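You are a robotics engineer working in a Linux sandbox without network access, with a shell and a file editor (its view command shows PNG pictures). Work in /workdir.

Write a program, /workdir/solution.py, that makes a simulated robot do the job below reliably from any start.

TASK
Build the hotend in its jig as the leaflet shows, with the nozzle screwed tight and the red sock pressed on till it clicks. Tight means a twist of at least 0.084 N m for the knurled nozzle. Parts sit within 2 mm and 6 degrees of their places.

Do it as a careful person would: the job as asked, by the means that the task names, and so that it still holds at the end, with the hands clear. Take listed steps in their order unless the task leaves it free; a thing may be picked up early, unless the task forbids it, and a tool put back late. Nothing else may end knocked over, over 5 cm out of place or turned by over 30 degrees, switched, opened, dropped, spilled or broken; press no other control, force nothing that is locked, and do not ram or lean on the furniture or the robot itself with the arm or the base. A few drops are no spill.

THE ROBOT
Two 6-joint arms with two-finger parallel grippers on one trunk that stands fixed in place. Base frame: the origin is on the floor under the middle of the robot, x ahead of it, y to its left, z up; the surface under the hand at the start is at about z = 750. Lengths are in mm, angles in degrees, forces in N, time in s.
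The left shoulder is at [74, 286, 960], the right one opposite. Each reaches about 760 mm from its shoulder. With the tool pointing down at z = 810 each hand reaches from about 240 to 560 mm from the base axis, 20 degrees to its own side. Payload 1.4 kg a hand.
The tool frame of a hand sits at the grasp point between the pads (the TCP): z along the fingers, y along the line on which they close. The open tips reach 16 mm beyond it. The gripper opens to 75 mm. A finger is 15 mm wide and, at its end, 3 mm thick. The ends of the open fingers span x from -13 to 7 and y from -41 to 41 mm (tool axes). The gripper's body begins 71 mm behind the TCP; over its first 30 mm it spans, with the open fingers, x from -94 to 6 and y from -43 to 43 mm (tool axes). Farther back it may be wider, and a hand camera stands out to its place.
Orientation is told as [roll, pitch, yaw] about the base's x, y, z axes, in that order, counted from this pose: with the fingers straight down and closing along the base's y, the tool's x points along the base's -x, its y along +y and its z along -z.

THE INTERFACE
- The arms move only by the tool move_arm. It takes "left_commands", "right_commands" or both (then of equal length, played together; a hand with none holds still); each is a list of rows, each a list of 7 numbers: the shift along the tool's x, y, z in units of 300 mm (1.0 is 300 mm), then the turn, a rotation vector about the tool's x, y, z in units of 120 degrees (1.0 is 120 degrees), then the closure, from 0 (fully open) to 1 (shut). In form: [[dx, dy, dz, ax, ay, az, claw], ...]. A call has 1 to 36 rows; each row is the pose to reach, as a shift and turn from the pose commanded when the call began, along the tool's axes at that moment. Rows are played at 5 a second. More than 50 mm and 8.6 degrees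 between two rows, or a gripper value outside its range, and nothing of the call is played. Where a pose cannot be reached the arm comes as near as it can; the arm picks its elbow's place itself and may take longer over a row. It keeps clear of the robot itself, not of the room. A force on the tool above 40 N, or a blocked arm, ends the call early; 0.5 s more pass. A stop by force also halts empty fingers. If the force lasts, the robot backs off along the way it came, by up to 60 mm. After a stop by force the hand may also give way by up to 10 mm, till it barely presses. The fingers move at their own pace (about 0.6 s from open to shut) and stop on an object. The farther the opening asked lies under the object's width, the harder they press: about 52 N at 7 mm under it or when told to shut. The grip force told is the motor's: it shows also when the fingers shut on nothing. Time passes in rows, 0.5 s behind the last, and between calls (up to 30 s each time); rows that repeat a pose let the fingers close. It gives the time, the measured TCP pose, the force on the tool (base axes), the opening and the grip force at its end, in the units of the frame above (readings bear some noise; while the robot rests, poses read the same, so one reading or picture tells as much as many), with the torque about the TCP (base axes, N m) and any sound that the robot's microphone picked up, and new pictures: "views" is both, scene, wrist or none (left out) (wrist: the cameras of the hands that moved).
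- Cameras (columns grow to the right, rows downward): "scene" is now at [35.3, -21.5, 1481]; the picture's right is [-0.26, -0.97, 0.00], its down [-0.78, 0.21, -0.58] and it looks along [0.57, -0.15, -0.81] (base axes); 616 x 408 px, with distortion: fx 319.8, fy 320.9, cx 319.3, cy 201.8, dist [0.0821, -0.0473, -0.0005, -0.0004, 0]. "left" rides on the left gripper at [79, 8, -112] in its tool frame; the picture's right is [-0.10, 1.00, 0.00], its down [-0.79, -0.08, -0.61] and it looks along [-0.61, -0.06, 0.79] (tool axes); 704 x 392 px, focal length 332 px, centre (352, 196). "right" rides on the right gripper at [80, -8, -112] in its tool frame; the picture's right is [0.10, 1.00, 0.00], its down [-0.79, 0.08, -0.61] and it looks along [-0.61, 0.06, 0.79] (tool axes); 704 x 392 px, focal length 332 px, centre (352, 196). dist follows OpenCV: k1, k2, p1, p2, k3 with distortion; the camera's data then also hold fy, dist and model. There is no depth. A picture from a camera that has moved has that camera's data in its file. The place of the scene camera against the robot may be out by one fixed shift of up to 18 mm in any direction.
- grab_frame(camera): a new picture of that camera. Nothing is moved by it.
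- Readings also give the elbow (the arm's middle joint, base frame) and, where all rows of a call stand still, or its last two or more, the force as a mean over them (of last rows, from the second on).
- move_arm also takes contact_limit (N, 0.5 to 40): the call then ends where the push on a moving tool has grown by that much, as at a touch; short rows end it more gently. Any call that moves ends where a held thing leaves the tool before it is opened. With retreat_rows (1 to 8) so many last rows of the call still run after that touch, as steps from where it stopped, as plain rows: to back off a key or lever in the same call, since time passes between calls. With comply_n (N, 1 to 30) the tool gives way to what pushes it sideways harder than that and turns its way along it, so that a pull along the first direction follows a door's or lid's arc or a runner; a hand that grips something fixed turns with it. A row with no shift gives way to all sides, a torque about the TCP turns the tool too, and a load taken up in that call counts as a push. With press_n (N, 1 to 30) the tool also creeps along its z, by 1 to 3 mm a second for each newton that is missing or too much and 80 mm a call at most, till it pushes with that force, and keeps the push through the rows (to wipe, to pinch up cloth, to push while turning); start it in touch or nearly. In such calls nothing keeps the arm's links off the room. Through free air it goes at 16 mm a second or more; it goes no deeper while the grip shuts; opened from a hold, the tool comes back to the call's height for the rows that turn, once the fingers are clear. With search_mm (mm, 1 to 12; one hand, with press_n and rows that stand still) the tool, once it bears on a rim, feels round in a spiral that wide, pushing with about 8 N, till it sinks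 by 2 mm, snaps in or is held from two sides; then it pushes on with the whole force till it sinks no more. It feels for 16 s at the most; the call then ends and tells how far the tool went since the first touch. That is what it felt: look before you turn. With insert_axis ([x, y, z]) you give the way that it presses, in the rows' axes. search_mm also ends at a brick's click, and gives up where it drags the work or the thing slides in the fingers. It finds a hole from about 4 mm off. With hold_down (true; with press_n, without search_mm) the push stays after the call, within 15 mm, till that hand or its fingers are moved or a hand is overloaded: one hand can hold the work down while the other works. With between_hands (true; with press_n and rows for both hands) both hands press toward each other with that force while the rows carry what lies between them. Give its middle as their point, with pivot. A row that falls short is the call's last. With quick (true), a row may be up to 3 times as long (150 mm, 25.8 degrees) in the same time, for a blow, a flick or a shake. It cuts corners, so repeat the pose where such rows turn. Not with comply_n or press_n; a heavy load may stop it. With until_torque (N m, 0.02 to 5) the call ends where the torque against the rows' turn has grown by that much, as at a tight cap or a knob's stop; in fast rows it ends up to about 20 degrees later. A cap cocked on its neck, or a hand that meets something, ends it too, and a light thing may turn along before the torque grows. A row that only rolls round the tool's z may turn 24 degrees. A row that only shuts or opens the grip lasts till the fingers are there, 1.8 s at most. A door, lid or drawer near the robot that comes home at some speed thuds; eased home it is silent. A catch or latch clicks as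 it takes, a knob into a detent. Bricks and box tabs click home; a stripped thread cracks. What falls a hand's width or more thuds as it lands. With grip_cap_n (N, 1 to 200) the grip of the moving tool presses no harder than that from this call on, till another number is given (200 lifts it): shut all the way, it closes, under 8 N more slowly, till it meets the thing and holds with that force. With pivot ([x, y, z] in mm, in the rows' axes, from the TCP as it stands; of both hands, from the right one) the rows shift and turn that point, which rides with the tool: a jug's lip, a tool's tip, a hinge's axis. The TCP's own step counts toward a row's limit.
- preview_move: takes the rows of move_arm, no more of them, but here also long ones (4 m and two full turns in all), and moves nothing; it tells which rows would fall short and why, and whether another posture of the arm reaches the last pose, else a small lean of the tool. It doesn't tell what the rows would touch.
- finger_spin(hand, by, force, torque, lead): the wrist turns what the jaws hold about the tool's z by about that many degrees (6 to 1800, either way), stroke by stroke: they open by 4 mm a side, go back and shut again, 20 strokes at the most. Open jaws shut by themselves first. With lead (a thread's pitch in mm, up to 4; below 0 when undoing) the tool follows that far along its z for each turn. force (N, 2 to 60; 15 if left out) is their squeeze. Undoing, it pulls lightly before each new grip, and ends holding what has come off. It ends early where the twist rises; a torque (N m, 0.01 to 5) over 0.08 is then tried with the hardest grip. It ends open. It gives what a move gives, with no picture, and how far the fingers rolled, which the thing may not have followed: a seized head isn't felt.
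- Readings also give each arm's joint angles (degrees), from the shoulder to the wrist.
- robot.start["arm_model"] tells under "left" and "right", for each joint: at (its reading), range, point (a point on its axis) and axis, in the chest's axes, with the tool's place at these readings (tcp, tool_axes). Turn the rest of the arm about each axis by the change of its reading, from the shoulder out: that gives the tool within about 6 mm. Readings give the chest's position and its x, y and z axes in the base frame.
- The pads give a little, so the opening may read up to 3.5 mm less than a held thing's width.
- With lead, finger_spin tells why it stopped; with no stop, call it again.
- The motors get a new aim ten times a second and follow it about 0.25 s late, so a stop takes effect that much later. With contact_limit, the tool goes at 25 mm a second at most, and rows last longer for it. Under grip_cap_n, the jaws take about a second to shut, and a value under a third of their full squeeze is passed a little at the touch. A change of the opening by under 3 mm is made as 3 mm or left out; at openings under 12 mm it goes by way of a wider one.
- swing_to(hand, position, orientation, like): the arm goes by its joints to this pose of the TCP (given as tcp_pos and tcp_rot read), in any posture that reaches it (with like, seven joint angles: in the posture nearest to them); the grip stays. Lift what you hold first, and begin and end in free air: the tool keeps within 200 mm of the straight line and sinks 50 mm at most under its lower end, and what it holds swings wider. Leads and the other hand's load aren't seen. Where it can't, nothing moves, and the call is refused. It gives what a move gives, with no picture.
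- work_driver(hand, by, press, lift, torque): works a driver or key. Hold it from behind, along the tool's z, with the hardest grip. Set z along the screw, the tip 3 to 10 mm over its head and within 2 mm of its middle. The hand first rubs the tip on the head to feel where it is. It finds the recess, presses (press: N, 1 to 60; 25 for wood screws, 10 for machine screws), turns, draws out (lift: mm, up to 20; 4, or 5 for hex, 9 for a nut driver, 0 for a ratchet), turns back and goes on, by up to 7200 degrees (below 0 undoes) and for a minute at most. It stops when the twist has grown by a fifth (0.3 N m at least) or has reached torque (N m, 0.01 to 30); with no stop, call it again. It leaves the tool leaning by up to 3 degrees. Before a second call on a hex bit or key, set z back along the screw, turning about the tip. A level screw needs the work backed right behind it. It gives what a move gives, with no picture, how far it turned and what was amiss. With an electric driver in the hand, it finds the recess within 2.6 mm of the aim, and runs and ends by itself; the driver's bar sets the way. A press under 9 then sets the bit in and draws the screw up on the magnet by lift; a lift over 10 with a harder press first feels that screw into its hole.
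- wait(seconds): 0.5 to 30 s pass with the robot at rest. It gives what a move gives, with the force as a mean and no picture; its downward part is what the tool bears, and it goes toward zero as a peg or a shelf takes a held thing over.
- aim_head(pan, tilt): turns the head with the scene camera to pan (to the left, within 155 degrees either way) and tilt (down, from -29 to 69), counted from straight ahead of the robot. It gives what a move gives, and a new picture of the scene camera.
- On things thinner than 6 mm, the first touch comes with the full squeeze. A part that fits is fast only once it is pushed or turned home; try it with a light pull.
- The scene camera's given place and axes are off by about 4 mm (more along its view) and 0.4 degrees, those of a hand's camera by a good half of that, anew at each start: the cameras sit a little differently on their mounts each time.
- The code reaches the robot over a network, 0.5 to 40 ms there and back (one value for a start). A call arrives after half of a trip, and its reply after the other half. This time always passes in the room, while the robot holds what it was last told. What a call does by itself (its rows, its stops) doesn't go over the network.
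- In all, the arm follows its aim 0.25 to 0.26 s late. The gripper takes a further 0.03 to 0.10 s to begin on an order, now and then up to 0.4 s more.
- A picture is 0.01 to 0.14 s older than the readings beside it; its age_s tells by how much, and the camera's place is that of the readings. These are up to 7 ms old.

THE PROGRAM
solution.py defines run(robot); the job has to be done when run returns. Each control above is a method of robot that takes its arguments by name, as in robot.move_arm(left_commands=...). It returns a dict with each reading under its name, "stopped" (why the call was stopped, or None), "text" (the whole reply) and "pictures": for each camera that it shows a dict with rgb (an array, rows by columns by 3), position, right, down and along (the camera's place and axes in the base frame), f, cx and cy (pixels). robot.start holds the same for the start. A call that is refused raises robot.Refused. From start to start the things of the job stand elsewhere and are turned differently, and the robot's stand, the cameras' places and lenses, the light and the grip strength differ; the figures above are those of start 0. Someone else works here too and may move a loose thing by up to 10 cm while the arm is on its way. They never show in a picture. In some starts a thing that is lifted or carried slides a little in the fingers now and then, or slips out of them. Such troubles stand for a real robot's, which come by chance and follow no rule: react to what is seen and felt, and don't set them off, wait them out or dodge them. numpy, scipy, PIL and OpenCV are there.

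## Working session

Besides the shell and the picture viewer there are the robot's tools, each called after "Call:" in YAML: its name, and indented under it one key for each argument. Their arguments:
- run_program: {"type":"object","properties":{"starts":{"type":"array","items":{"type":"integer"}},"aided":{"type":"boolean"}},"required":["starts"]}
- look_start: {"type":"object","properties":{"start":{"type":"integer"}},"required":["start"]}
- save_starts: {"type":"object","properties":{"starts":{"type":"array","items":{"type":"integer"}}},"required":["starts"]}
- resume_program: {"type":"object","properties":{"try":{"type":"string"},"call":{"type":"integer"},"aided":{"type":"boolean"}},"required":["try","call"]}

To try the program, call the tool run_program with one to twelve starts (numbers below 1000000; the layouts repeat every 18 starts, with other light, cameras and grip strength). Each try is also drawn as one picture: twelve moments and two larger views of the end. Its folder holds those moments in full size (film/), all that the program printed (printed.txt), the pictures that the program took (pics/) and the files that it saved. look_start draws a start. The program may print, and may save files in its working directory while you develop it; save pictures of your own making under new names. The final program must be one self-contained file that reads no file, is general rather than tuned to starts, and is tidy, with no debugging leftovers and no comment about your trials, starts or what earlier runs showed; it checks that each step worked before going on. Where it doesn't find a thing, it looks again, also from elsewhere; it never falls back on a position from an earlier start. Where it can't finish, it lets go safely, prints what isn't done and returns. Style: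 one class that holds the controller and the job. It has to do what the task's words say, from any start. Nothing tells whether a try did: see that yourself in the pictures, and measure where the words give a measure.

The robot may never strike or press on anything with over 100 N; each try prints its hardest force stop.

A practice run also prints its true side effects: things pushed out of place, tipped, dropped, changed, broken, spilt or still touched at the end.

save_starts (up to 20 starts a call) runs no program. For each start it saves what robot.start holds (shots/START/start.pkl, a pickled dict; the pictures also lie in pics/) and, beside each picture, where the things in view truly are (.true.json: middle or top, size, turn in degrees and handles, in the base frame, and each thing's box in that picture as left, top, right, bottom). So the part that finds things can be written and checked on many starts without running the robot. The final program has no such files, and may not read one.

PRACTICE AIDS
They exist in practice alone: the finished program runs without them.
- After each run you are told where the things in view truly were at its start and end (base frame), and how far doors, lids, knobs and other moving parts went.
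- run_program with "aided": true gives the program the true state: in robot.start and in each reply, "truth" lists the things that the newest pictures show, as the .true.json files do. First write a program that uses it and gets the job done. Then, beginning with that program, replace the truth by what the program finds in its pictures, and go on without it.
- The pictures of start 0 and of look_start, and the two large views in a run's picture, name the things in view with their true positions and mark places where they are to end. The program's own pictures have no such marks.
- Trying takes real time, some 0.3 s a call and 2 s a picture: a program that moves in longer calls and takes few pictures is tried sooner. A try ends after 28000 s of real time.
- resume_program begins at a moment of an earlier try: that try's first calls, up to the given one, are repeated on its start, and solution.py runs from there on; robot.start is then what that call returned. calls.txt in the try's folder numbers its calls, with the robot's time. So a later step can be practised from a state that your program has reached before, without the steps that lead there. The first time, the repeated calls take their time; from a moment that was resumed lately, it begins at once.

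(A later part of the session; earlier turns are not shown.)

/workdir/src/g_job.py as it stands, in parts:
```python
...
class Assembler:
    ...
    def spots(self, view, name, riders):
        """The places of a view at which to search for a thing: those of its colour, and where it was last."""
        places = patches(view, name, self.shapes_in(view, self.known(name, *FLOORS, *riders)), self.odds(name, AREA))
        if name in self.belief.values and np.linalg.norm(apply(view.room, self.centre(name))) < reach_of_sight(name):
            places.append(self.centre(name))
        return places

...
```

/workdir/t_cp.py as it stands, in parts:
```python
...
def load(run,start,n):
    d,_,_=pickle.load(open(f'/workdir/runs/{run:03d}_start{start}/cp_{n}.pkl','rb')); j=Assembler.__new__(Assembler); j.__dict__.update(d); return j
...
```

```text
truly, at the start (base frame, mm): hotend jig middle [503.0, -211.0, 772.0], turned -128.0 degrees; finned cooler middle [470.0, -24.0, 774.0], turned 93.0 degrees; fan shroud middle [529.0, -7.0, 767.0], turned -90.0 degrees; small fan middle [529.0, 50.0, 769.0], turned -90.0 degrees; insulator ring middle [513.0, 100.0, 759.0], turned -90.0 degrees; heater core middle [547.0, 135.0, 762.0], turned -90.0 degrees; knurled nozzle middle [491.0, 148.0, 759.0], turned -96.0 degrees; silicone sock middle [538.0, 185.0, 765.0], turned -81.0 degrees; rough bracket middle [520.0, 520.0, 771.0], turned -90.0 degrees; hotend tray middle [529.0, 55.0, 763.0], turned -90.0 degrees; pasted board middle [525.0, 400.0, 756.0], turned -86.0 degrees; battery cell middle [520.0, 325.0, 759.0], turned 0.0 degrees; battery cell middle [510.0, 290.0, 759.0], turned 0.0 degrees; reflow hot plate start button middle [552.0, 575.0, 778.0], slid to -0.0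 (shut 0.0, open 3.0); leaflet middle [676.0, -215.0, 919.0], turned -90.0 degrees; cell charger test button middle [630.0, 440.0, 775.0], slid to -0.0 (shut 0.0, open 3.0)
truly, at the end (base frame, mm): hotend jig middle [503.0, -211.0, 772.0], turned -128.0 degrees; finned cooler middle [509.0, -216.0, 790.0], turned 53.0 degrees; fan shroud middle [504.0, -212.0, 795.0], turned -127.0 degrees; small fan middle [494.0, -204.0, 799.0], turned -127.0 degrees; insulator ring middle [510.0, -216.0, 815.0], turned 58.0 degrees; knurled nozzle middle [509.0, -216.0, 824.0], turned 175.0 degrees; silicone sock middle [510.0, -216.0, 833.0], turned -159.0 degrees; battery cell middle [520.0, 325.0, 759.0], turned 0.0 degrees; pasted board middle [525.0, 400.0, 756.0], turned -86.0 degrees; battery cell middle [510.0, 290.0, 759.0], turned 0.0 degrees; rough bracket middle [520.0, 520.0, 771.0], turned -90.0 degrees; reflow hot plate start button middle [552.0, 575.0, 778.0], slid to -0.0 (shut 0.0, open 3.0); red lead middle [383.0, -720.0, 752.0]; soldering iron middle [625.0, -440.0, 789.0], turned -90.0 degrees; iron rest middle [600.0, -440.0, 774.0], turned -90.0 degrees; soldering iron cord middle [606.0, -378.0, 756.0]
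truly, parts that move: reflow hot plate start button slides from 0 (shut) to 3 (open) mm: -0 at the start, -0 to -0 on the way, -0 at the end; cell charger test button slides from 0 (shut) to 3 (open) mm: -0 at the start, -0 to -0 on the way, -0 at the end; test fan turns from 0 (shut) to 360 (open) degrees: 0 at the start, 0 to 0 on the way, 0 at the end; insert press knob slides from 0 (shut) to 75 (open) mm: -0 at the start, -0 to -0 on the way, -0 at the end; bench power supply output button slides from 0 (shut) to 3 (open) mm: -0 at the start, -0 to -0 on the way, -0 at the end; bench power supply volts dial turns from 0 (shut) to 180 (open) degrees: 0 at the start, 0 to 0 on the way, 0 at the end; bench power supply power switch turns from -7 (shut) to 7 (open) degrees: -7 at the start, -7 to -7 on the way, -7 at the end; fume extractor power switch turns from -7 (shut) to 7 (open) degrees: -7 at the start, -7 to -7 on the way, -7 at the end
Setback: the fingers did not close on the nozzle as meant
Setback: the nozzle has shifted in the fingers
The hotend is built.

start 227: the program ran to its end; ended at 1108 s after 566 calls; force stops 0; side effects: none; picture: runs/036_start227/film.png
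truly, at the start (base frame, mm): hotend jig middle [478.0, -140.0, 772.0], turned -90.0 degrees; finned cooler middle [498.0, -42.0, 778.0], turned 149.0 degrees; fan shroud middle [479.0, 43.0, 767.0], turned -90.0 degrees; small fan middle [479.0, 100.0, 769.0], turned -90.0 degrees; insulator ring middle [463.0, 150.0, 759.0], turned -90.0 degrees; heater core middle [459.0, 237.0, 762.0], turned 88.0 degrees; knurled nozzle middle [430.0, 202.0, 762.0], turned -3.0 degrees; silicone sock middle [495.0, 241.0, 765.0], turned -90.0 degrees; rough bracket middle [470.0, 570.0, 771.0], turned -90.0 degrees; pasted board middle [475.0, 450.0, 756.0], turned -86.0 degrees; battery cell middle [470.0, 375.0, 759.0], turned 0.0 degrees; leaflet middle [626.0, -165.0, 919.0], turned -90.0 degrees; battery cell middle [460.0, 340.0, 759.0], turned 0.0 degrees; reflow hot plate start button middle [502.0, 625.0, 778.0], slid to -0.0 (shut 0.0, open 3.0); hotend tray middle [479.0, 105.0, 763.0], turned -90.0 degrees; cell charger test button middle [580.0, 490.0, 775.0], slid to -0.0 (shut 0.0, open 3.0)
truly, at the end (base frame, mm): hotend jig middle [478.0, -140.0, 772.0], turned -90.0 degrees; finned cooler middle [486.0, -140.0, 790.0], turned 91.0 degrees; fan shroud middle [479.0, -140.0, 795.0], turned -89.0 degrees; small fan middle [467.0, -140.0, 799.0], turned -89.0 degrees; insulator ring middle [486.0, -140.0, 815.0], turned -57.0 degrees; heater core middle [486.0, -140.0, 824.0], turned 81.0 degrees; knurled nozzle middle [486.0, -140.0, 824.0], turned 177.0 degrees; silicone sock middle [486.0, -140.0, 833.0], turned -90.0 degrees; battery cell middle [460.0, 340.0, 759.0], turned 0.0 degrees; battery cell middle [470.0, 375.0, 759.0], turned 0.0 degrees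; pasted board middle [475.0, 450.0, 756.0], turned -86.0 degrees; red lead middle [333.0, -670.0, 752.0]; soldering iron middle [575.0, -390.0, 789.0], turned -90.0 degrees; rough bracket middle [470.0, 570.0, 771.0], turned -90.0 degrees; red plug middle [424.0, -653.0, 755.0], turned 1.0 degrees; iron rest middle [550.0, -390.0, 774.0], turned -90.0 degrees
truly, parts that move: reflow hot plate start button slides from 0 (shut) to 3 (open) mm: -0 at the start, -0 to -0 on the way, -0 at the end; cell charger test button slides from 0 (shut) to 3 (open) mm: -0 at the start, -0 to -0 on the way, -0 at the end; insert press knob slides from 0 (shut) to 75 (open) mm: -0 at the start, -0 to -0 on the way, -0 at the end; test fan turns from 0 (shut) to 360 (open) degrees: 0 at the start, 0 to 0 on the way, 0 at the end; bench power supply output button slides from 0 (shut) to 3 (open) mm: -0 at the start, -0 to -0 on the way, -0 at the end; bench power supply volts dial turns from 0 (shut) to 180 (open) degrees: 0 at the start, 0 to 0 on the way, 0 at the end; bench power supply power switch turns from -7 (shut) to 7 (open) degrees: -7 at the start, -7 to -7 on the way, -7 at the end; fume extractor power switch turns from -7 (shut) to 7 (open) degrees: -7 at the start, -7 to -7 on the way, -7 at the end
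The hotend is built.
```

```bash
cd /workdir; ls runs/036_start216 runs/036_start216/film; tail -5 runs/036_start216/calls.txt | cut -c1-300; grep -n "until_torque" runs/036_start216/calls.txt | tail -3 | cut -c1-400
```

```text
runs/036_start216:
calls.txt
film
film.png
pics
printed.txt
solution.py

runs/036_start216/film:
00_0s.png
01_39s.png
02_106s.png
03_143s.png
04_186s.png
05_238s.png
06_300s.png
07_375s.png
08_468s.png
09_621s.png
10_771s.png
11_955s.png
503 947.8 s move_arm
504 949.4 s move_arm
505 951.6 s move_arm
506 953.3 s move_arm
507 954.7 s swing_to
```

View /workdir/runs/036_start216/film.png

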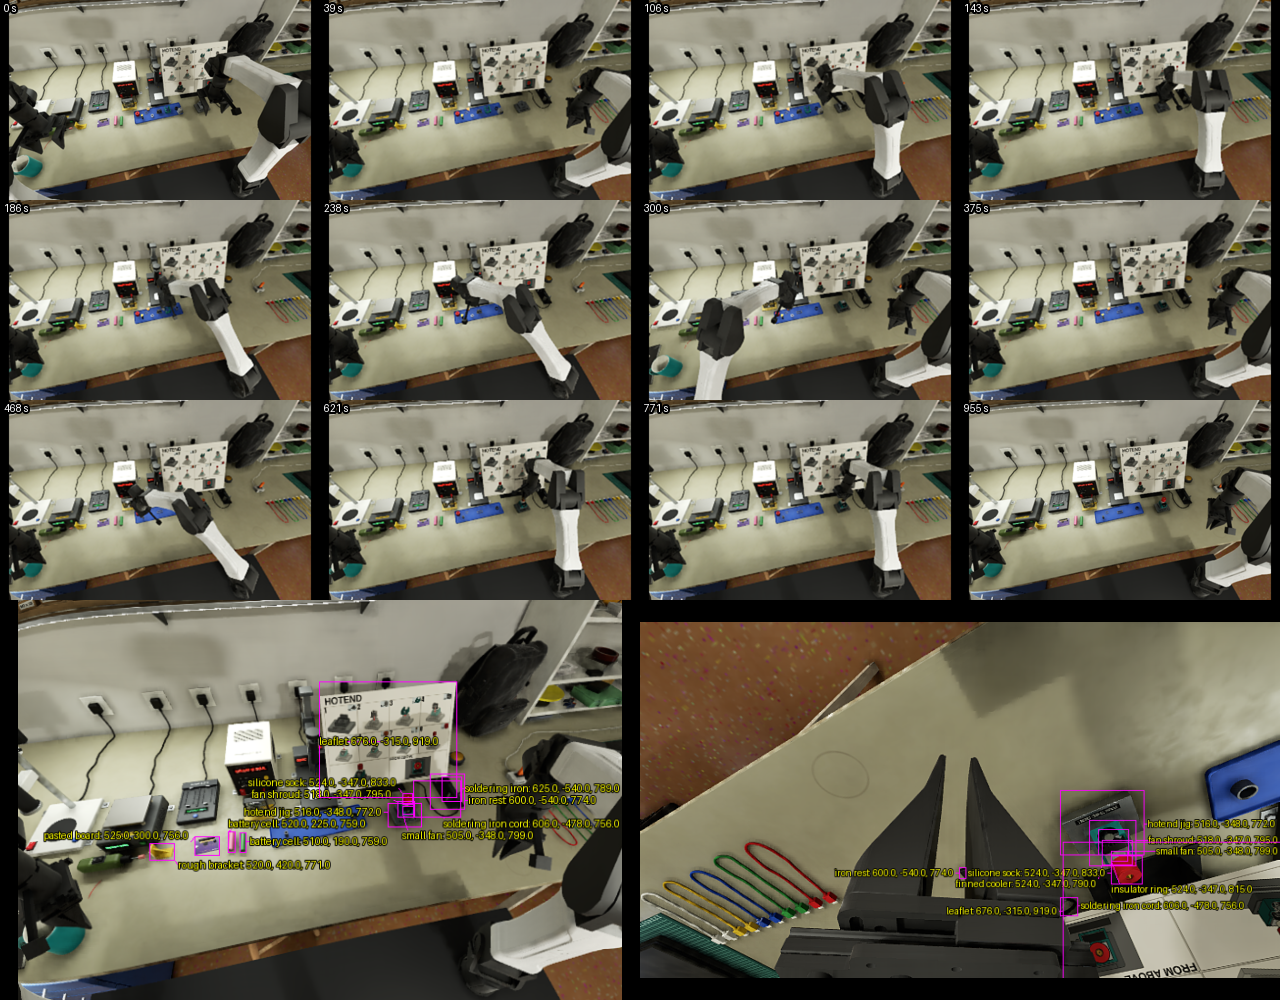

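```bash
cd /workdir; ls runs/036_start216/pics | tail -8; cat runs/036_start216/pics/$(ls runs/036_start216/pics | grep json | tail -1); cat > t_end.py <<'E'
"crops of the stack in late pictures of a run"
import sys,glob,json,cv2,numpy as np
run=sys.argv[1]; spots=eval(sys.argv[2]); rows=[]
for s,(x,y) in spots.items():
    F=sorted(glob.glob(f'runs/{run}_start{s}/pics/*.png'),key=lambda f:int(f.split('/')[-1].split('_')[0])); crops=[]
    for f in F[-16:]:
        if 'scene' in f: continue
        c=json.load(open(f[:-4]+'.json')); p=np.array([x,y,825.])-c['position']; z=p@c['along']
        u,v=352+332*(p@c['right'])/z,196+332*(p@c['down'])/z
        if not(20<z<260 and 20<u<690 and 0<v<400): continue
        im=cv2.imread(f); r=int(332*48/z); im=cv2.copyMakeBorder(im,200,200,200,200,0)[int(v)+200-r:int(v)+200+r,int(u)+200-r:int(u)+200+r][::-1,::-1]
        im=np.ascontiguousarray(cv2.resize(im,(200,200),interpolation=cv2.INTER_CUBIC)); cv2.putText(im,f"{s}:{f.split('/')[-1][:3]}",(2,12),0,.45,(0,255,255),1); crops.append(im)
    rows.append(np.hstack([crops[0],crops[-6] if len(crops)>6 else crops[1],crops[-1]]))
cv2.imwrite('v/a.png',np.vstack([np.hstack(rows[i:i+2]) for i in range(0,len(rows),2)]))
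E
python3 t_end.py 036 "{216:(524,-347),217:(514,-303),218:(443,-201),219:(482,-215),220:(533,-279),221:(436,-282),222:(388,-178),223:(490,-260),224:(539,-291),225:(493,-101),226:(509,-216),227:(486,-140)}"
```

```text
528_right.json
528_right.png
532_right.json
532_right.png
536_right.json
536_right.png
539_right.json
539_right.png
{"position": [532.7, -269.4, 999.6], "right": [0.984, -0.1729, 0.0423], "down": [-0.1633, -0.7821, 0.6014], "along": [-0.0709, -0.5986, -0.7979], "f": 332.5, "cx": 352.0, "cy": 196.0, "age_s": 0.111}
```

View /workdir/v/a.png

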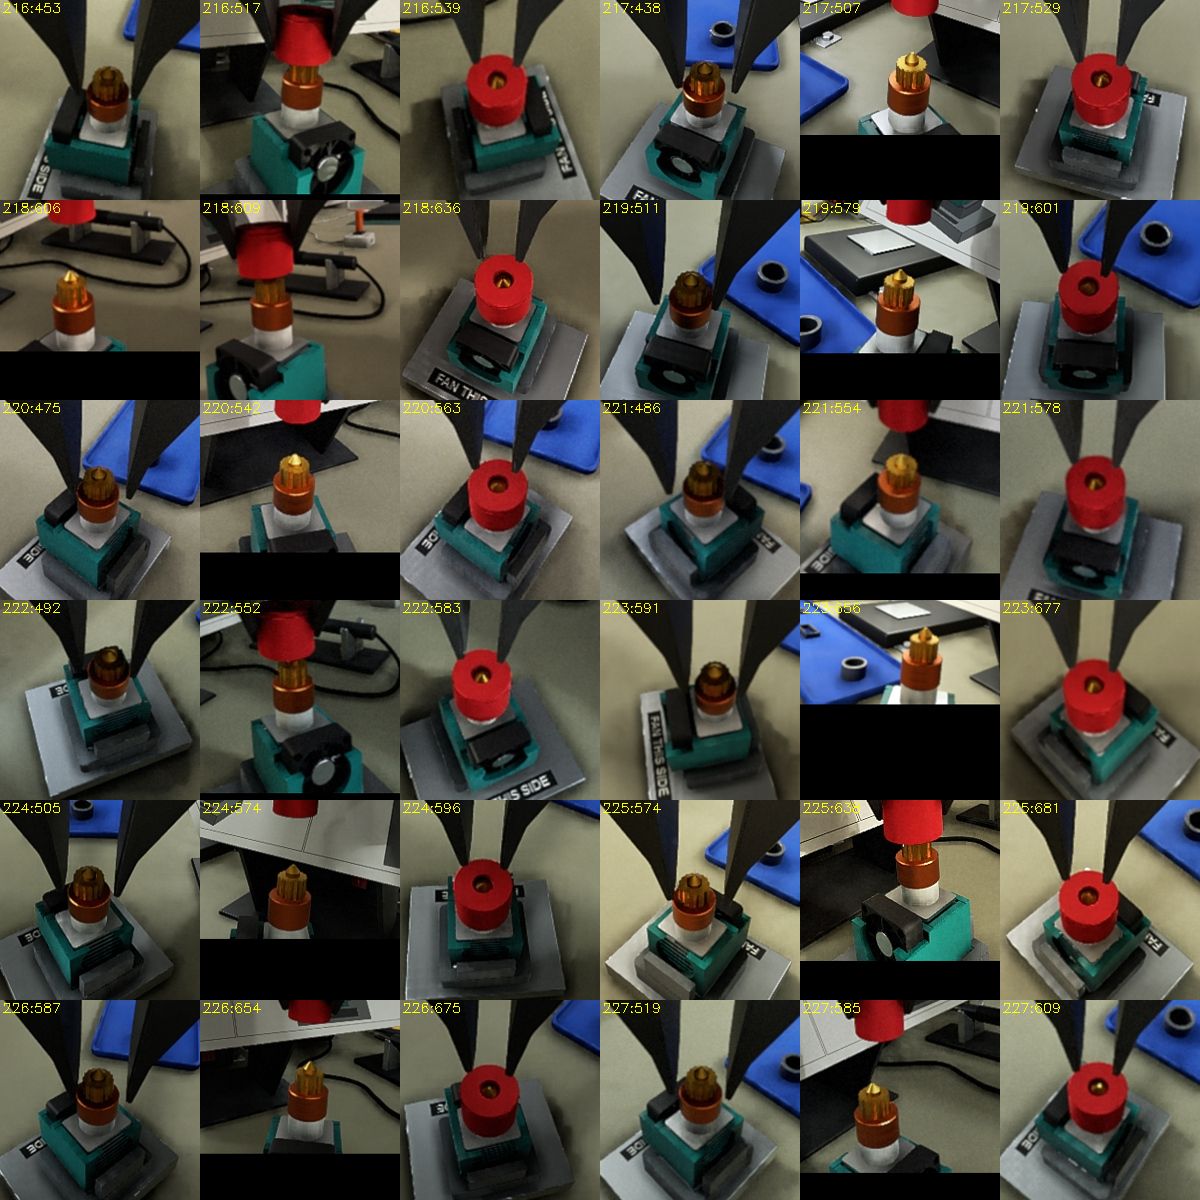

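```bash
cd /workdir; cmp solution.py final_v1.py
```

```text
(no output)
```

Call:
run_program:
  starts: [228,229,230,231,232,233,234,235,236,237,238,239]

```text
start 228: the program ran to its end; ended at 1341 s after 710 calls; force stops 0; side effects: none; picture: runs/037_start228/film.png
truly, at the start (base frame, mm): hotend jig middle [481.0, -137.0, 772.0], turned 17.0 degrees; finned cooler middle [423.0, 8.0, 774.0], turned -159.0 degrees; fan shroud middle [497.0, 96.0, 767.0], turned -180.0 degrees; small fan middle [479.0, 150.0, 769.0], turned -90.0 degrees; insulator ring middle [463.0, 200.0, 759.0], turned -90.0 degrees; heater core middle [517.0, 203.0, 762.0], turned 28.0 degrees; knurled nozzle middle [445.0, 278.0, 760.0], turned 15.0 degrees; silicone sock middle [495.0, 291.0, 765.0], turned -90.0 degrees; hotend tray middle [479.0, 155.0, 763.0], turned -90.0 degrees; battery cell middle [460.0, 390.0, 759.0], turned 0.0 degrees; test fan middle [569.0, 340.0, 792.0], turned to 0.0 degrees (shut 0.0, open 360.0); battery cell middle [470.0, 425.0, 759.0], turned 0.0 degrees; insert press knob middle [666.0, 130.0, 980.0], slid to -0.0 (shut 0.0, open 75.0); bench power supply output button middle [655.0, 298.0, 835.0], slid to -0.0 (shut 0.0, open 3.0); bench power supply volts dial middle [649.0, 372.0, 825.0], turned to 0.0 degrees (shut 0.0, open 180.0); leaflet middle [626.0, -115.0, 919.0], turned -90.0 degrees
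truly, at the end (base frame, mm): hotend jig middle [481.0, -137.0, 772.0], turned 17.0 degrees; finned cooler middle [479.0, -130.0, 790.0], turned -162.0 degrees; fan shroud middle [481.0, -136.0, 795.0], turned 18.0 degrees; small fan middle [485.0, -148.0, 799.0], turned 17.0 degrees; insulator ring middle [479.0, -129.0, 815.0], turned -7.0 degrees; heater core middle [479.0, -129.0, 824.0], turned -28.0 degrees; knurled nozzle middle [479.0, -130.0, 824.0], turned 67.0 degrees; silicone sock middle [479.0, -129.0, 833.0], turned -87.0 degrees; battery cell middle [460.0, 390.0, 759.0], turned 0.0 degrees; red lead middle [333.0, -620.0, 752.0]; battery cell middle [470.0, 425.0, 759.0], turned 0.0 degrees; red plug middle [424.0, -603.0, 755.0], turned 1.0 degrees; pasted board middle [475.0, 500.0, 756.0], turned -86.0 degrees; soldering iron middle [575.0, -340.0, 789.0], turned -90.0 degrees; red plug middle [424.0, -637.0, 755.0], turned 15.0 degrees; rough bracket middle [470.0, 620.0, 771.0], turned -90.0 degrees
truly, parts that move: test fan turns from 0 (shut) to 360 (open) degrees: 0 at the start, 0 to 0 on the way, 0 at the end; insert press knob slides from 0 (shut) to 75 (open) mm: -0 at the start, -0 to -0 on the way, -0 at the end; bench power supply output button slides from 0 (shut) to 3 (open) mm: -0 at the start, -0 to -0 on the way, -0 at the end; bench power supply volts dial turns from 0 (shut) to 180 (open) degrees: 0 at the start, 0 to 0 on the way, 0 at the end; cell charger test button slides from 0 (shut) to 3 (open) mm: -0 at the start, -0 to -0 on the way, -0 at the end; bench power supply power switch turns from -7 (shut) to 7 (open) degrees: -7 at the start, -7 to -7 on the way, -7 at the end; fume extractor power switch turns from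 -7 (shut) to 7 (open) degrees: -7 at the start, -7 to -7 on the way, -7 at the end; heat insert press power switch turns from -7 (shut) to 7 (open) degrees: -7 at the start, -7 to -7 on the way, -7 at the end
Setback: the fingers did not close on the nozzle as meant
Setback: the nozzle does not go in
The hotend is built.

start 229: the program ran to its end; ended at 1233 s after 611 calls; force stops 0; side effects: none; picture: runs/037_start229/film.png
truly, at the start (base frame, mm): hotend jig middle [482.0, -217.0, 772.0], turned 166.0 degrees; finned cooler middle [518.0, -71.0, 779.0], turned -91.0 degrees; fan shroud middle [519.0, -8.0, 767.0], turned -91.0 degrees; small fan middle [520.0, 49.0, 769.0], turned -91.0 degrees; insulator ring middle [504.0, 100.0, 759.0], turned -91.0 degrees; heater core middle [505.0, 139.0, 762.0], turned -164.0 degrees; knurled nozzle middle [416.0, 179.0, 756.0], turned -10.0 degrees; silicone sock middle [542.0, 229.0, 761.0], turned -15.0 degrees; rough bracket middle [520.0, 520.0, 771.0], turned -90.0 degrees; pasted board middle [525.0, 400.0, 756.0], turned -86.0 degrees; battery cell middle [520.0, 325.0, 759.0], turned 0.0 degrees; hotend tray middle [520.0, 54.0, 763.0], turned -91.0 degrees; battery cell middle [510.0, 290.0, 759.0], turned 0.0 degrees; reflow hot plate start button middle [552.0, 575.0, 778.0], slid to -0.0 (shut 0.0, open 3.0); leaflet middle [676.0, -215.0, 919.0], turned -90.0 degrees; cell charger test button middle [630.0, 440.0, 775.0], slid to -0.0 (shut 0.0, open 3.0)
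truly, at the end (base frame, mm): hotend jig middle [482.0, -217.0, 772.0], turned 166.0 degrees; finned cooler middle [480.0, -225.0, 790.0], turned -14.0 degrees; fan shroud middle [482.0, -218.0, 795.0], turned 166.0 degrees; small fan middle [485.0, -206.0, 799.0], turned 166.0 degrees; insulator ring middle [480.0, -225.0, 815.0], turned -70.0 degrees; heater core middle [480.0, -225.0, 824.0], turned 97.0 degrees; knurled nozzle middle [480.0, -225.0, 824.0], turned -175.0 degrees; silicone sock middle [480.0, -225.0, 833.0], turned -11.0 degrees; pasted board middle [525.0, 400.0, 756.0], turned -86.0 degrees; battery cell middle [520.0, 325.0, 759.0], turned 0.0 degrees; rough bracket middle [520.0, 520.0, 771.0], turned -90.0 degrees; battery cell middle [510.0, 290.0, 759.0], turned 0.0 degrees; red lead middle [383.0, -720.0, 752.0]; soldering iron middle [625.0, -440.0, 789.0], turned -90.0 degrees; reflow hot plate start button middle [552.0, 575.0, 778.0], slid to -0.0 (shut 0.0, open 3.0); iron rest middle [600.0, -440.0, 774.0], turned -90.0 degrees
truly, parts that move: reflow hot plate start button slides from 0 (shut) to 3 (open) mm: -0 at the start, -0 to -0 on the way, -0 at the end; cell charger test button slides from 0 (shut) to 3 (open) mm: -0 at the start, -0 to -0 on the way, -0 at the end; test fan turns from 0 (shut) to 360 (open) degrees: 0 at the start, 0 to 0 on the way, 0 at the end; insert press knob slides from 0 (shut) to 75 (open) mm: -0 at the start, -0 to -0 on the way, -0 at the end; bench power supply output button slides from 0 (shut) to 3 (open) mm: -0 at the start, -0 to -0 on the way, -0 at the end; bench power supply volts dial turns from 0 (shut) to 180 (open) degrees: 0 at the start, 0 to 0 on the way, 0 at the end; bench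 power supply power switch turns from -7 (shut) to 7 (open) degrees: -7 at the start, -7 to -7 on the way, -7 at the end; fume extractor power switch turns from -7 (shut) to 7 (open) degrees: -7 at the start, -7 to -7 on the way, -7 at the end
Setback: the arm was stopped: stopped in row 7 (right hand): the held thing left the tool; the commanded pose is now the measured one
Setback: the cooler slipped out of the fingers
Setback: the sock slipped out of the fingers
The hotend is built.

start 230: the program ran to its end; ended at 1045 s after 535 calls; force stops 0; side effects: none; picture: runs/037_start230/film.png
truly, at the start (base frame, mm): hotend jig middle [415.0, -122.0, 772.0], turned -136.0 degrees; finned cooler middle [456.0, 37.0, 778.0], turned 155.0 degrees; fan shroud middle [429.0, 93.0, 767.0], turned -90.0 degrees; small fan middle [429.0, 150.0, 769.0], turned -90.0 degrees; insulator ring middle [413.0, 200.0, 759.0], turned -90.0 degrees; heater core middle [447.0, 235.0, 762.0], turned -90.0 degrees; knurled nozzle middle [485.0, 204.0, 760.0], turned -1.0 degrees; silicone sock middle [445.0, 291.0, 765.0], turned -90.0 degrees; battery cell middle [420.0, 425.0, 759.0], turned 0.0 degrees; battery cell middle [410.0, 390.0, 759.0], turned 0.0 degrees; pasted board middle [425.0, 500.0, 756.0], turned -86.0 degrees; rough bracket middle [420.0, 620.0, 771.0], turned -90.0 degrees; leaflet middle [576.0, -115.0, 919.0], turned -90.0 degrees; reflow hot plate start button middle [452.0, 675.0, 778.0], slid to -0.0 (shut 0.0, open 3.0); cell charger test button middle [530.0, 540.0, 775.0], slid to -0.0 (shut 0.0, open 3.0); test fan middle [519.0, 340.0, 792.0], turned to 0.0 degrees (shut 0.0, open 360.0)
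truly, at the end (base frame, mm): hotend jig middle [415.0, -122.0, 772.0], turned -136.0 degrees; finned cooler middle [421.0, -128.0, 790.0], turned 45.0 degrees; fan shroud middle [416.0, -123.0, 795.0], turned -135.0 degrees; small fan middle [407.0, -115.0, 799.0], turned -135.0 degrees; insulator ring middle [421.0, -128.0, 815.0], turned -163.0 degrees; heater core middle [420.0, -127.0, 824.0], turned -177.0 degrees; knurled nozzle middle [421.0, -128.0, 824.0], turned 75.0 degrees; silicone sock middle [420.0, -127.0, 833.0], turned -88.0 degrees; battery cell middle [410.0, 390.0, 759.0], turned 0.0 degrees; battery cell middle [420.0, 425.0, 759.0], turned 0.0 degrees; pasted board middle [425.0, 500.0, 756.0], turned -86.0 degrees; red lead middle [283.0, -620.0, 752.0]; red plug middle [374.0, -603.0, 755.0], turned 1.0 degrees; soldering iron middle [525.0, -340.0, 789.0], turned -90.0 degrees; red plug middle [374.0, -637.0, 755.0], turned 15.0 degrees; test fan middle [519.0, 340.0, 792.0], turned to 0.0 degrees (shut 0.0, open 360.0)
truly, parts that move: reflow hot plate start button slides from 0 (shut) to 3 (open) mm: -0 at the start, -0 to -0 on the way, -0 at the end; cell charger test button slides from 0 (shut) to 3 (open) mm: -0 at the start, -0 to -0 on the way, -0 at the end; test fan turns from 0 (shut) to 360 (open) degrees: 0 at the start, 0 to 0 on the way, 0 at the end; insert press knob slides from 0 (shut) to 75 (open) mm: -0 at the start, -0 to -0 on the way, -0 at the end; bench power supply output button slides from 0 (shut) to 3 (open) mm: -0 at the start, -0 to -0 on the way, -0 at the end; bench power supply volts dial turns from 0 (shut) to 180 (open) degrees: 0 at the start, 0 to 0 on the way, 0 at the end; bench power supply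 power switch turns from -7 (shut) to 7 (open) degrees: -7 at the start, -7 to -7 on the way, -7 at the end; heat insert press power switch turns from -7 (shut) to 7 (open) degrees: -7 at the start, -7 to -7 on the way, -7 at the end
The hotend is built.

start 231: the program ran to its end; ended at 910 s after 479 calls; force stops 0; side effects: none; picture: runs/037_start231/film.png
truly, at the start (base frame, mm): hotend jig middle [501.0, -272.0, 772.0], turned -126.0 degrees; finned cooler middle [540.0, -147.0, 778.0], turned -18.0 degrees; fan shroud middle [515.0, -60.0, 767.0], turned -95.0 degrees; small fan middle [520.0, -4.0, 769.0], turned -95.0 degrees; insulator ring middle [508.0, 48.0, 759.0], turned -95.0 degrees; heater core middle [584.0, 79.0, 760.0], turned -51.0 degrees; knurled nozzle middle [442.0, 70.0, 756.0], turned 20.0 degrees; silicone sock middle [548.0, 135.0, 765.0], turned -95.0 degrees; rough bracket middle [520.0, 470.0, 771.0], turned -90.0 degrees; pasted board middle [525.0, 350.0, 756.0], turned -86.0 degrees; battery cell middle [520.0, 275.0, 759.0], turned 0.0 degrees; reflow hot plate start button middle [552.0, 525.0, 778.0], slid to -0.0 (shut 0.0, open 3.0); battery cell middle [510.0, 240.0, 759.0], turned 0.0 degrees; hotend tray middle [520.0, 1.0, 763.0], turned -95.0 degrees; cell charger test button middle [630.0, 390.0, 775.0], slid to -0.0 (shut 0.0, open 3.0); leaflet middle [676.0, -265.0, 919.0], turned -90.0 degrees
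truly, at the end (base frame, mm): hotend jig middle [501.0, -272.0, 772.0], turned -126.0 degrees; finned cooler middle [507.0, -277.0, 790.0], turned 54.0 degrees; fan shroud middle [502.0, -273.0, 795.0], turned -126.0 degrees; small fan middle [492.0, -265.0, 799.0], turned -126.0 degrees; insulator ring middle [507.0, -277.0, 815.0], turned -145.0 degrees; knurled nozzle middle [507.0, -277.0, 824.0], turned -157.0 degrees; silicone sock middle [507.0, -277.0, 833.0], turned -150.0 degrees; rough bracket middle [520.0, 470.0, 771.0], turned -90.0 degrees; pasted board middle [525.0, 350.0, 756.0], turned -86.0 degrees; reflow hot plate start button middle [552.0, 525.0, 778.0], slid to -0.0 (shut 0.0, open 3.0); battery cell middle [520.0, 275.0, 759.0], turned 0.0 degrees; battery cell middle [510.0, 240.0, 759.0], turned 0.0 degrees; soldering iron middle [625.0, -490.0, 789.0], turned -90.0 degrees; iron rest middle [600.0, -490.0, 774.0], turned -90.0 degrees; soldering iron cord middle [606.0, -428.0, 756.0]; cell charger test button middle [630.0, 390.0, 775.0], slid to -0.0 (shut 0.0, open 3.0)
truly, parts that move: reflow hot plate start button slides from 0 (shut) to 3 (open) mm: -0 at the start, -0 to -0 on the way, -0 at the end; cell charger test button slides from 0 (shut) to 3 (open) mm: -0 at the start, -0 to -0 on the way, -0 at the end; test fan turns from 0 (shut) to 360 (open) degrees: 0 at the start, 0 to 0 on the way, 0 at the end; bench power supply output button slides from 0 (shut) to 3 (open) mm: -0 at the start, -0 to -0 on the way, -0 at the end; bench power supply volts dial turns from 0 (shut) to 180 (open) degrees: 0 at the start, 0 to 0 on the way, 0 at the end; insert press knob slides from 0 (shut) to 75 (open) mm: -0 at the start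, -0 to -0 on the way, -0 at the end; bench power supply power switch turns from -7 (shut) to 7 (open) degrees: -7 at the start, -7 to -7 on the way, -7 at the end; fume extractor power switch turns from -7 (shut) to 7 (open) degrees: -7 at the start, -7 to -7 on the way, -7 at the end
The hotend is built.

start 232: the program ran to its end; ended at 1003 s after 504 calls; force stops 0; side effects: none; picture: runs/037_start232/film.png
truly, at the start (base frame, mm): hotend jig middle [430.0, -345.0, 772.0], turned -22.0 degrees; finned cooler middle [501.0, -195.0, 778.0], turned 20.0 degrees; fan shroud middle [467.0, -112.0, 767.0], turned -90.0 degrees; small fan middle [466.0, -55.0, 769.0], turned -90.0 degrees; insulator ring middle [450.0, -5.0, 759.0], turned -90.0 degrees; heater core middle [535.0, 62.0, 758.0], turned -179.0 degrees; knurled nozzle middle [464.0, 41.0, 759.0], turned -162.0 degrees; silicone sock middle [482.0, 86.0, 765.0], turned -90.0 degrees; rough bracket middle [470.0, 420.0, 771.0], turned -90.0 degrees; reflow hot plate start button middle [502.0, 475.0, 778.0], slid to -0.0 (shut 0.0, open 3.0); pasted board middle [475.0, 300.0, 756.0], turned -86.0 degrees; leaflet middle [626.0, -315.0, 919.0], turned -90.0 degrees; battery cell middle [470.0, 225.0, 759.0], turned 0.0 degrees; battery cell middle [460.0, 190.0, 759.0], turned 0.0 degrees; cell charger test button middle [580.0, 340.0, 775.0], slid to -0.0 (shut 0.0, open 3.0); hotend tray middle [466.0, -50.0, 763.0], turned -90.0 degrees
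truly, at the end (base frame, mm): hotend jig middle [430.0, -345.0, 772.0], turned -22.0 degrees; finned cooler middle [433.0, -338.0, 790.0], turned -22.0 degrees; fan shroud middle [430.0, -345.0, 795.0], turned -22.0 degrees; small fan middle [426.0, -356.0, 799.0], turned -22.0 degrees; insulator ring middle [433.0, -338.0, 815.0], turned 151.0 degrees; knurled nozzle middle [433.0, -338.0, 824.0], turned 166.0 degrees; silicone sock middle [433.0, -338.0, 833.0], turned -105.0 degrees; rough bracket middle [470.0, 420.0, 771.0], turned -90.0 degrees; reflow hot plate start button middle [502.0, 475.0, 778.0], slid to -0.0 (shut 0.0, open 3.0); pasted board middle [475.0, 300.0, 756.0], turned -86.0 degrees; battery cell middle [470.0, 225.0, 759.0], turned 0.0 degrees; soldering iron middle [575.0, -540.0, 789.0], turned -90.0 degrees; soldering iron cord middle [556.0, -478.0, 756.0]; battery cell middle [460.0, 190.0, 759.0], turned 0.0 degrees; iron rest middle [550.0, -540.0, 774.0], turned -90.0 degrees; leaflet middle [626.0, -315.0, 919.0], turned -90.0 degrees
truly, parts that move: reflow hot plate start button slides from 0 (shut) to 3 (open) mm: -0 at the start, -0 to -0 on the way, -0 at the end; cell charger test button slides from 0 (shut) to 3 (open) mm: -0 at the start, -0 to -0 on the way, -0 at the end; test fan turns from 0 (shut) to 360 (open) degrees: 0 at the start, 0 to 0 on the way, 0 at the end; bench power supply output button slides from 0 (shut) to 3 (open) mm: -0 at the start, -0 to -0 on the way, -0 at the end; bench power supply volts dial turns from 0 (shut) to 180 (open) degrees: 0 at the start, 0 to 0 on the way, 0 at the end; insert press knob slides from 0 (shut) to 75 (open) mm: -0 at the start, -0 to -0 on the way, -0 at the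 end; bench power supply power switch turns from -7 (shut) to 7 (open) degrees: -7 at the start, -7 to -7 on the way, -7 at the end; fume extractor power switch turns from -7 (shut) to 7 (open) degrees: -7 at the start, -7 to -7 on the way, -7 at the end
The hotend is built.

start 233: the program ran to its end; ended at 1103 s after 617 calls; force stops 0; side effects: none; picture: runs/037_start233/film.png
truly, at the start (base frame, mm): hotend jig middle [501.0, -92.0, 772.0], turned -177.0 degrees; finned cooler middle [579.0, -53.0, 767.0], turned 71.0 degrees; fan shroud middle [529.0, 93.0, 767.0], turned -90.0 degrees; small fan middle [529.0, 150.0, 769.0], turned -90.0 degrees; insulator ring middle [513.0, 200.0, 759.0], turned -90.0 degrees; heater core middle [561.0, 224.0, 762.0], turned 176.0 degrees; knurled nozzle middle [511.0, 263.0, 776.0], turned -90.0 degrees; silicone sock middle [545.0, 291.0, 765.0], turned -90.0 degrees; battery cell middle [520.0, 425.0, 759.0], turned 0.0 degrees; battery cell middle [510.0, 390.0, 759.0], turned 0.0 degrees; pasted board middle [525.0, 500.0, 756.0], turned -86.0 degrees; rough bracket middle [520.0, 620.0, 771.0], turned -90.0 degrees; reflow hot plate start button middle [552.0, 675.0, 778.0], slid to -0.0 (shut 0.0, open 3.0); leaflet middle [676.0, -115.0, 919.0], turned -90.0 degrees; hotend tray middle [529.0, 155.0, 763.0], turned -90.0 degrees; cell charger test button middle [630.0, 540.0, 775.0], slid to -0.0 (shut 0.0, open 3.0)
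truly, at the end (base frame, mm): hotend jig middle [501.0, -93.0, 772.0], turned -176.0 degrees; finned cooler middle [501.0, -100.0, 790.0], turned -176.0 degrees; fan shroud middle [501.0, -94.0, 795.0], turned -176.0 degrees; small fan middle [500.0, -81.0, 799.0], turned -176.0 degrees; insulator ring middle [501.0, -100.0, 815.0], turned -151.0 degrees; heater core middle [501.0, -100.0, 824.0], turned 148.0 degrees; knurled nozzle middle [501.0, -100.0, 824.0], turned -130.0 degrees; silicone sock middle [501.0, -100.0, 833.0], turned -164.0 degrees; red lead middle [383.0, -620.0, 752.0]; battery cell middle [510.0, 390.0, 759.0], turned 0.0 degrees; battery cell middle [520.0, 425.0, 759.0], turned 0.0 degrees; red plug middle [474.0, -603.0, 755.0], turned 1.0 degrees; pasted board middle [525.0, 500.0, 756.0], turned -86.0 degrees; red plug middle [474.0, -637.0, 755.0], turned 15.0 degrees; green plug middle [474.0, -671.0, 755.0], turned 180.0 degrees; rough bracket middle [520.0, 620.0, 771.0], turned -90.0 degrees
truly, parts that move: reflow hot plate start button slides from 0 (shut) to 3 (open) mm: -0 at the start, -0 to -0 on the way, -0 at the end; cell charger test button slides from 0 (shut) to 3 (open) mm: -0 at the start, -0 to -0 on the way, -0 at the end; test fan turns from 0 (shut) to 360 (open) degrees: 0 at the start, 0 to 0 on the way, 0 at the end; insert press knob slides from 0 (shut) to 75 (open) mm: -0 at the start, -0 to -0 on the way, -0 at the end; bench power supply output button slides from 0 (shut) to 3 (open) mm: -0 at the start, -0 to -0 on the way, -0 at the end; bench power supply volts dial turns from 0 (shut) to 180 (open) degrees: 0 at the start, 0 to 0 on the way, 0 at the end; bench power supply power switch turns from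 -7 (shut) to 7 (open) degrees: -7 at the start, -7 to -7 on the way, -7 at the end; fume extractor power switch turns from -7 (shut) to 7 (open) degrees: -7 at the start, -7 to -7 on the way, -7 at the end
The hotend is built.

start 234: the program ran to its end; ended at 958 s after 510 calls; force stops 0; side effects: none; picture: runs/037_start234/film.png
truly, at the start (base frame, mm): hotend jig middle [517.0, -348.0, 772.0], turned -83.0 degrees; finned cooler middle [503.0, -191.0, 778.0], turned -74.0 degrees; fan shroud middle [535.0, -112.0, 767.0], turned -86.0 degrees; small fan middle [531.0, -55.0, 769.0], turned -86.0 degrees; insulator ring middle [512.0, -6.0, 759.0], turned -86.0 degrees; heater core middle [564.0, 15.0, 762.0], turned 80.0 degrees; knurled nozzle middle [506.0, 57.0, 776.0], turned -86.0 degrees; silicone sock middle [538.0, 87.0, 765.0], turned -86.0 degrees; rough bracket middle [520.0, 420.0, 771.0], turned -90.0 degrees; reflow hot plate start button middle [552.0, 475.0, 778.0], slid to -0.0 (shut 0.0, open 3.0); pasted board middle [525.0, 300.0, 756.0], turned -86.0 degrees; battery cell middle [520.0, 225.0, 759.0], turned 0.0 degrees; battery cell middle [510.0, 190.0, 759.0], turned 0.0 degrees; hotend tray middle [531.0, -50.0, 763.0], turned -86.0 degrees; leaflet middle [676.0, -315.0, 919.0], turned -90.0 degrees; cell charger test button middle [630.0, 340.0, 775.0], slid to -0.0 (shut 0.0, open 3.0)
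truly, at the end (base frame, mm): hotend jig middle [517.0, -348.0, 772.0], turned -83.0 degrees; finned cooler middle [525.0, -347.0, 790.0], turned -83.0 degrees; fan shroud middle [518.0, -348.0, 795.0], turned -83.0 degrees; small fan middle [505.0, -350.0, 799.0], turned -83.0 degrees; insulator ring middle [525.0, -347.0, 815.0], turned -109.0 degrees; silicone sock middle [525.0, -347.0, 833.0], turned -145.0 degrees; rough bracket middle [520.0, 420.0, 771.0], turned -90.0 degrees; reflow hot plate start button middle [552.0, 475.0, 778.0], slid to -0.0 (shut 0.0, open 3.0); pasted board middle [525.0, 300.0, 756.0], turned -86.0 degrees; battery cell middle [520.0, 225.0, 759.0], turned 0.0 degrees; battery cell middle [510.0, 190.0, 759.0], turned 0.0 degrees; soldering iron middle [625.0, -540.0, 789.0], turned -90.0 degrees; soldering iron cord middle [606.0, -478.0, 756.0]; cell charger test button middle [630.0, 340.0, 775.0], slid to -0.0 (shut 0.0, open 3.0); iron rest middle [600.0, -540.0, 774.0], turned -90.0 degrees; leaflet middle [676.0, -315.0, 919.0], turned -90.0 degrees
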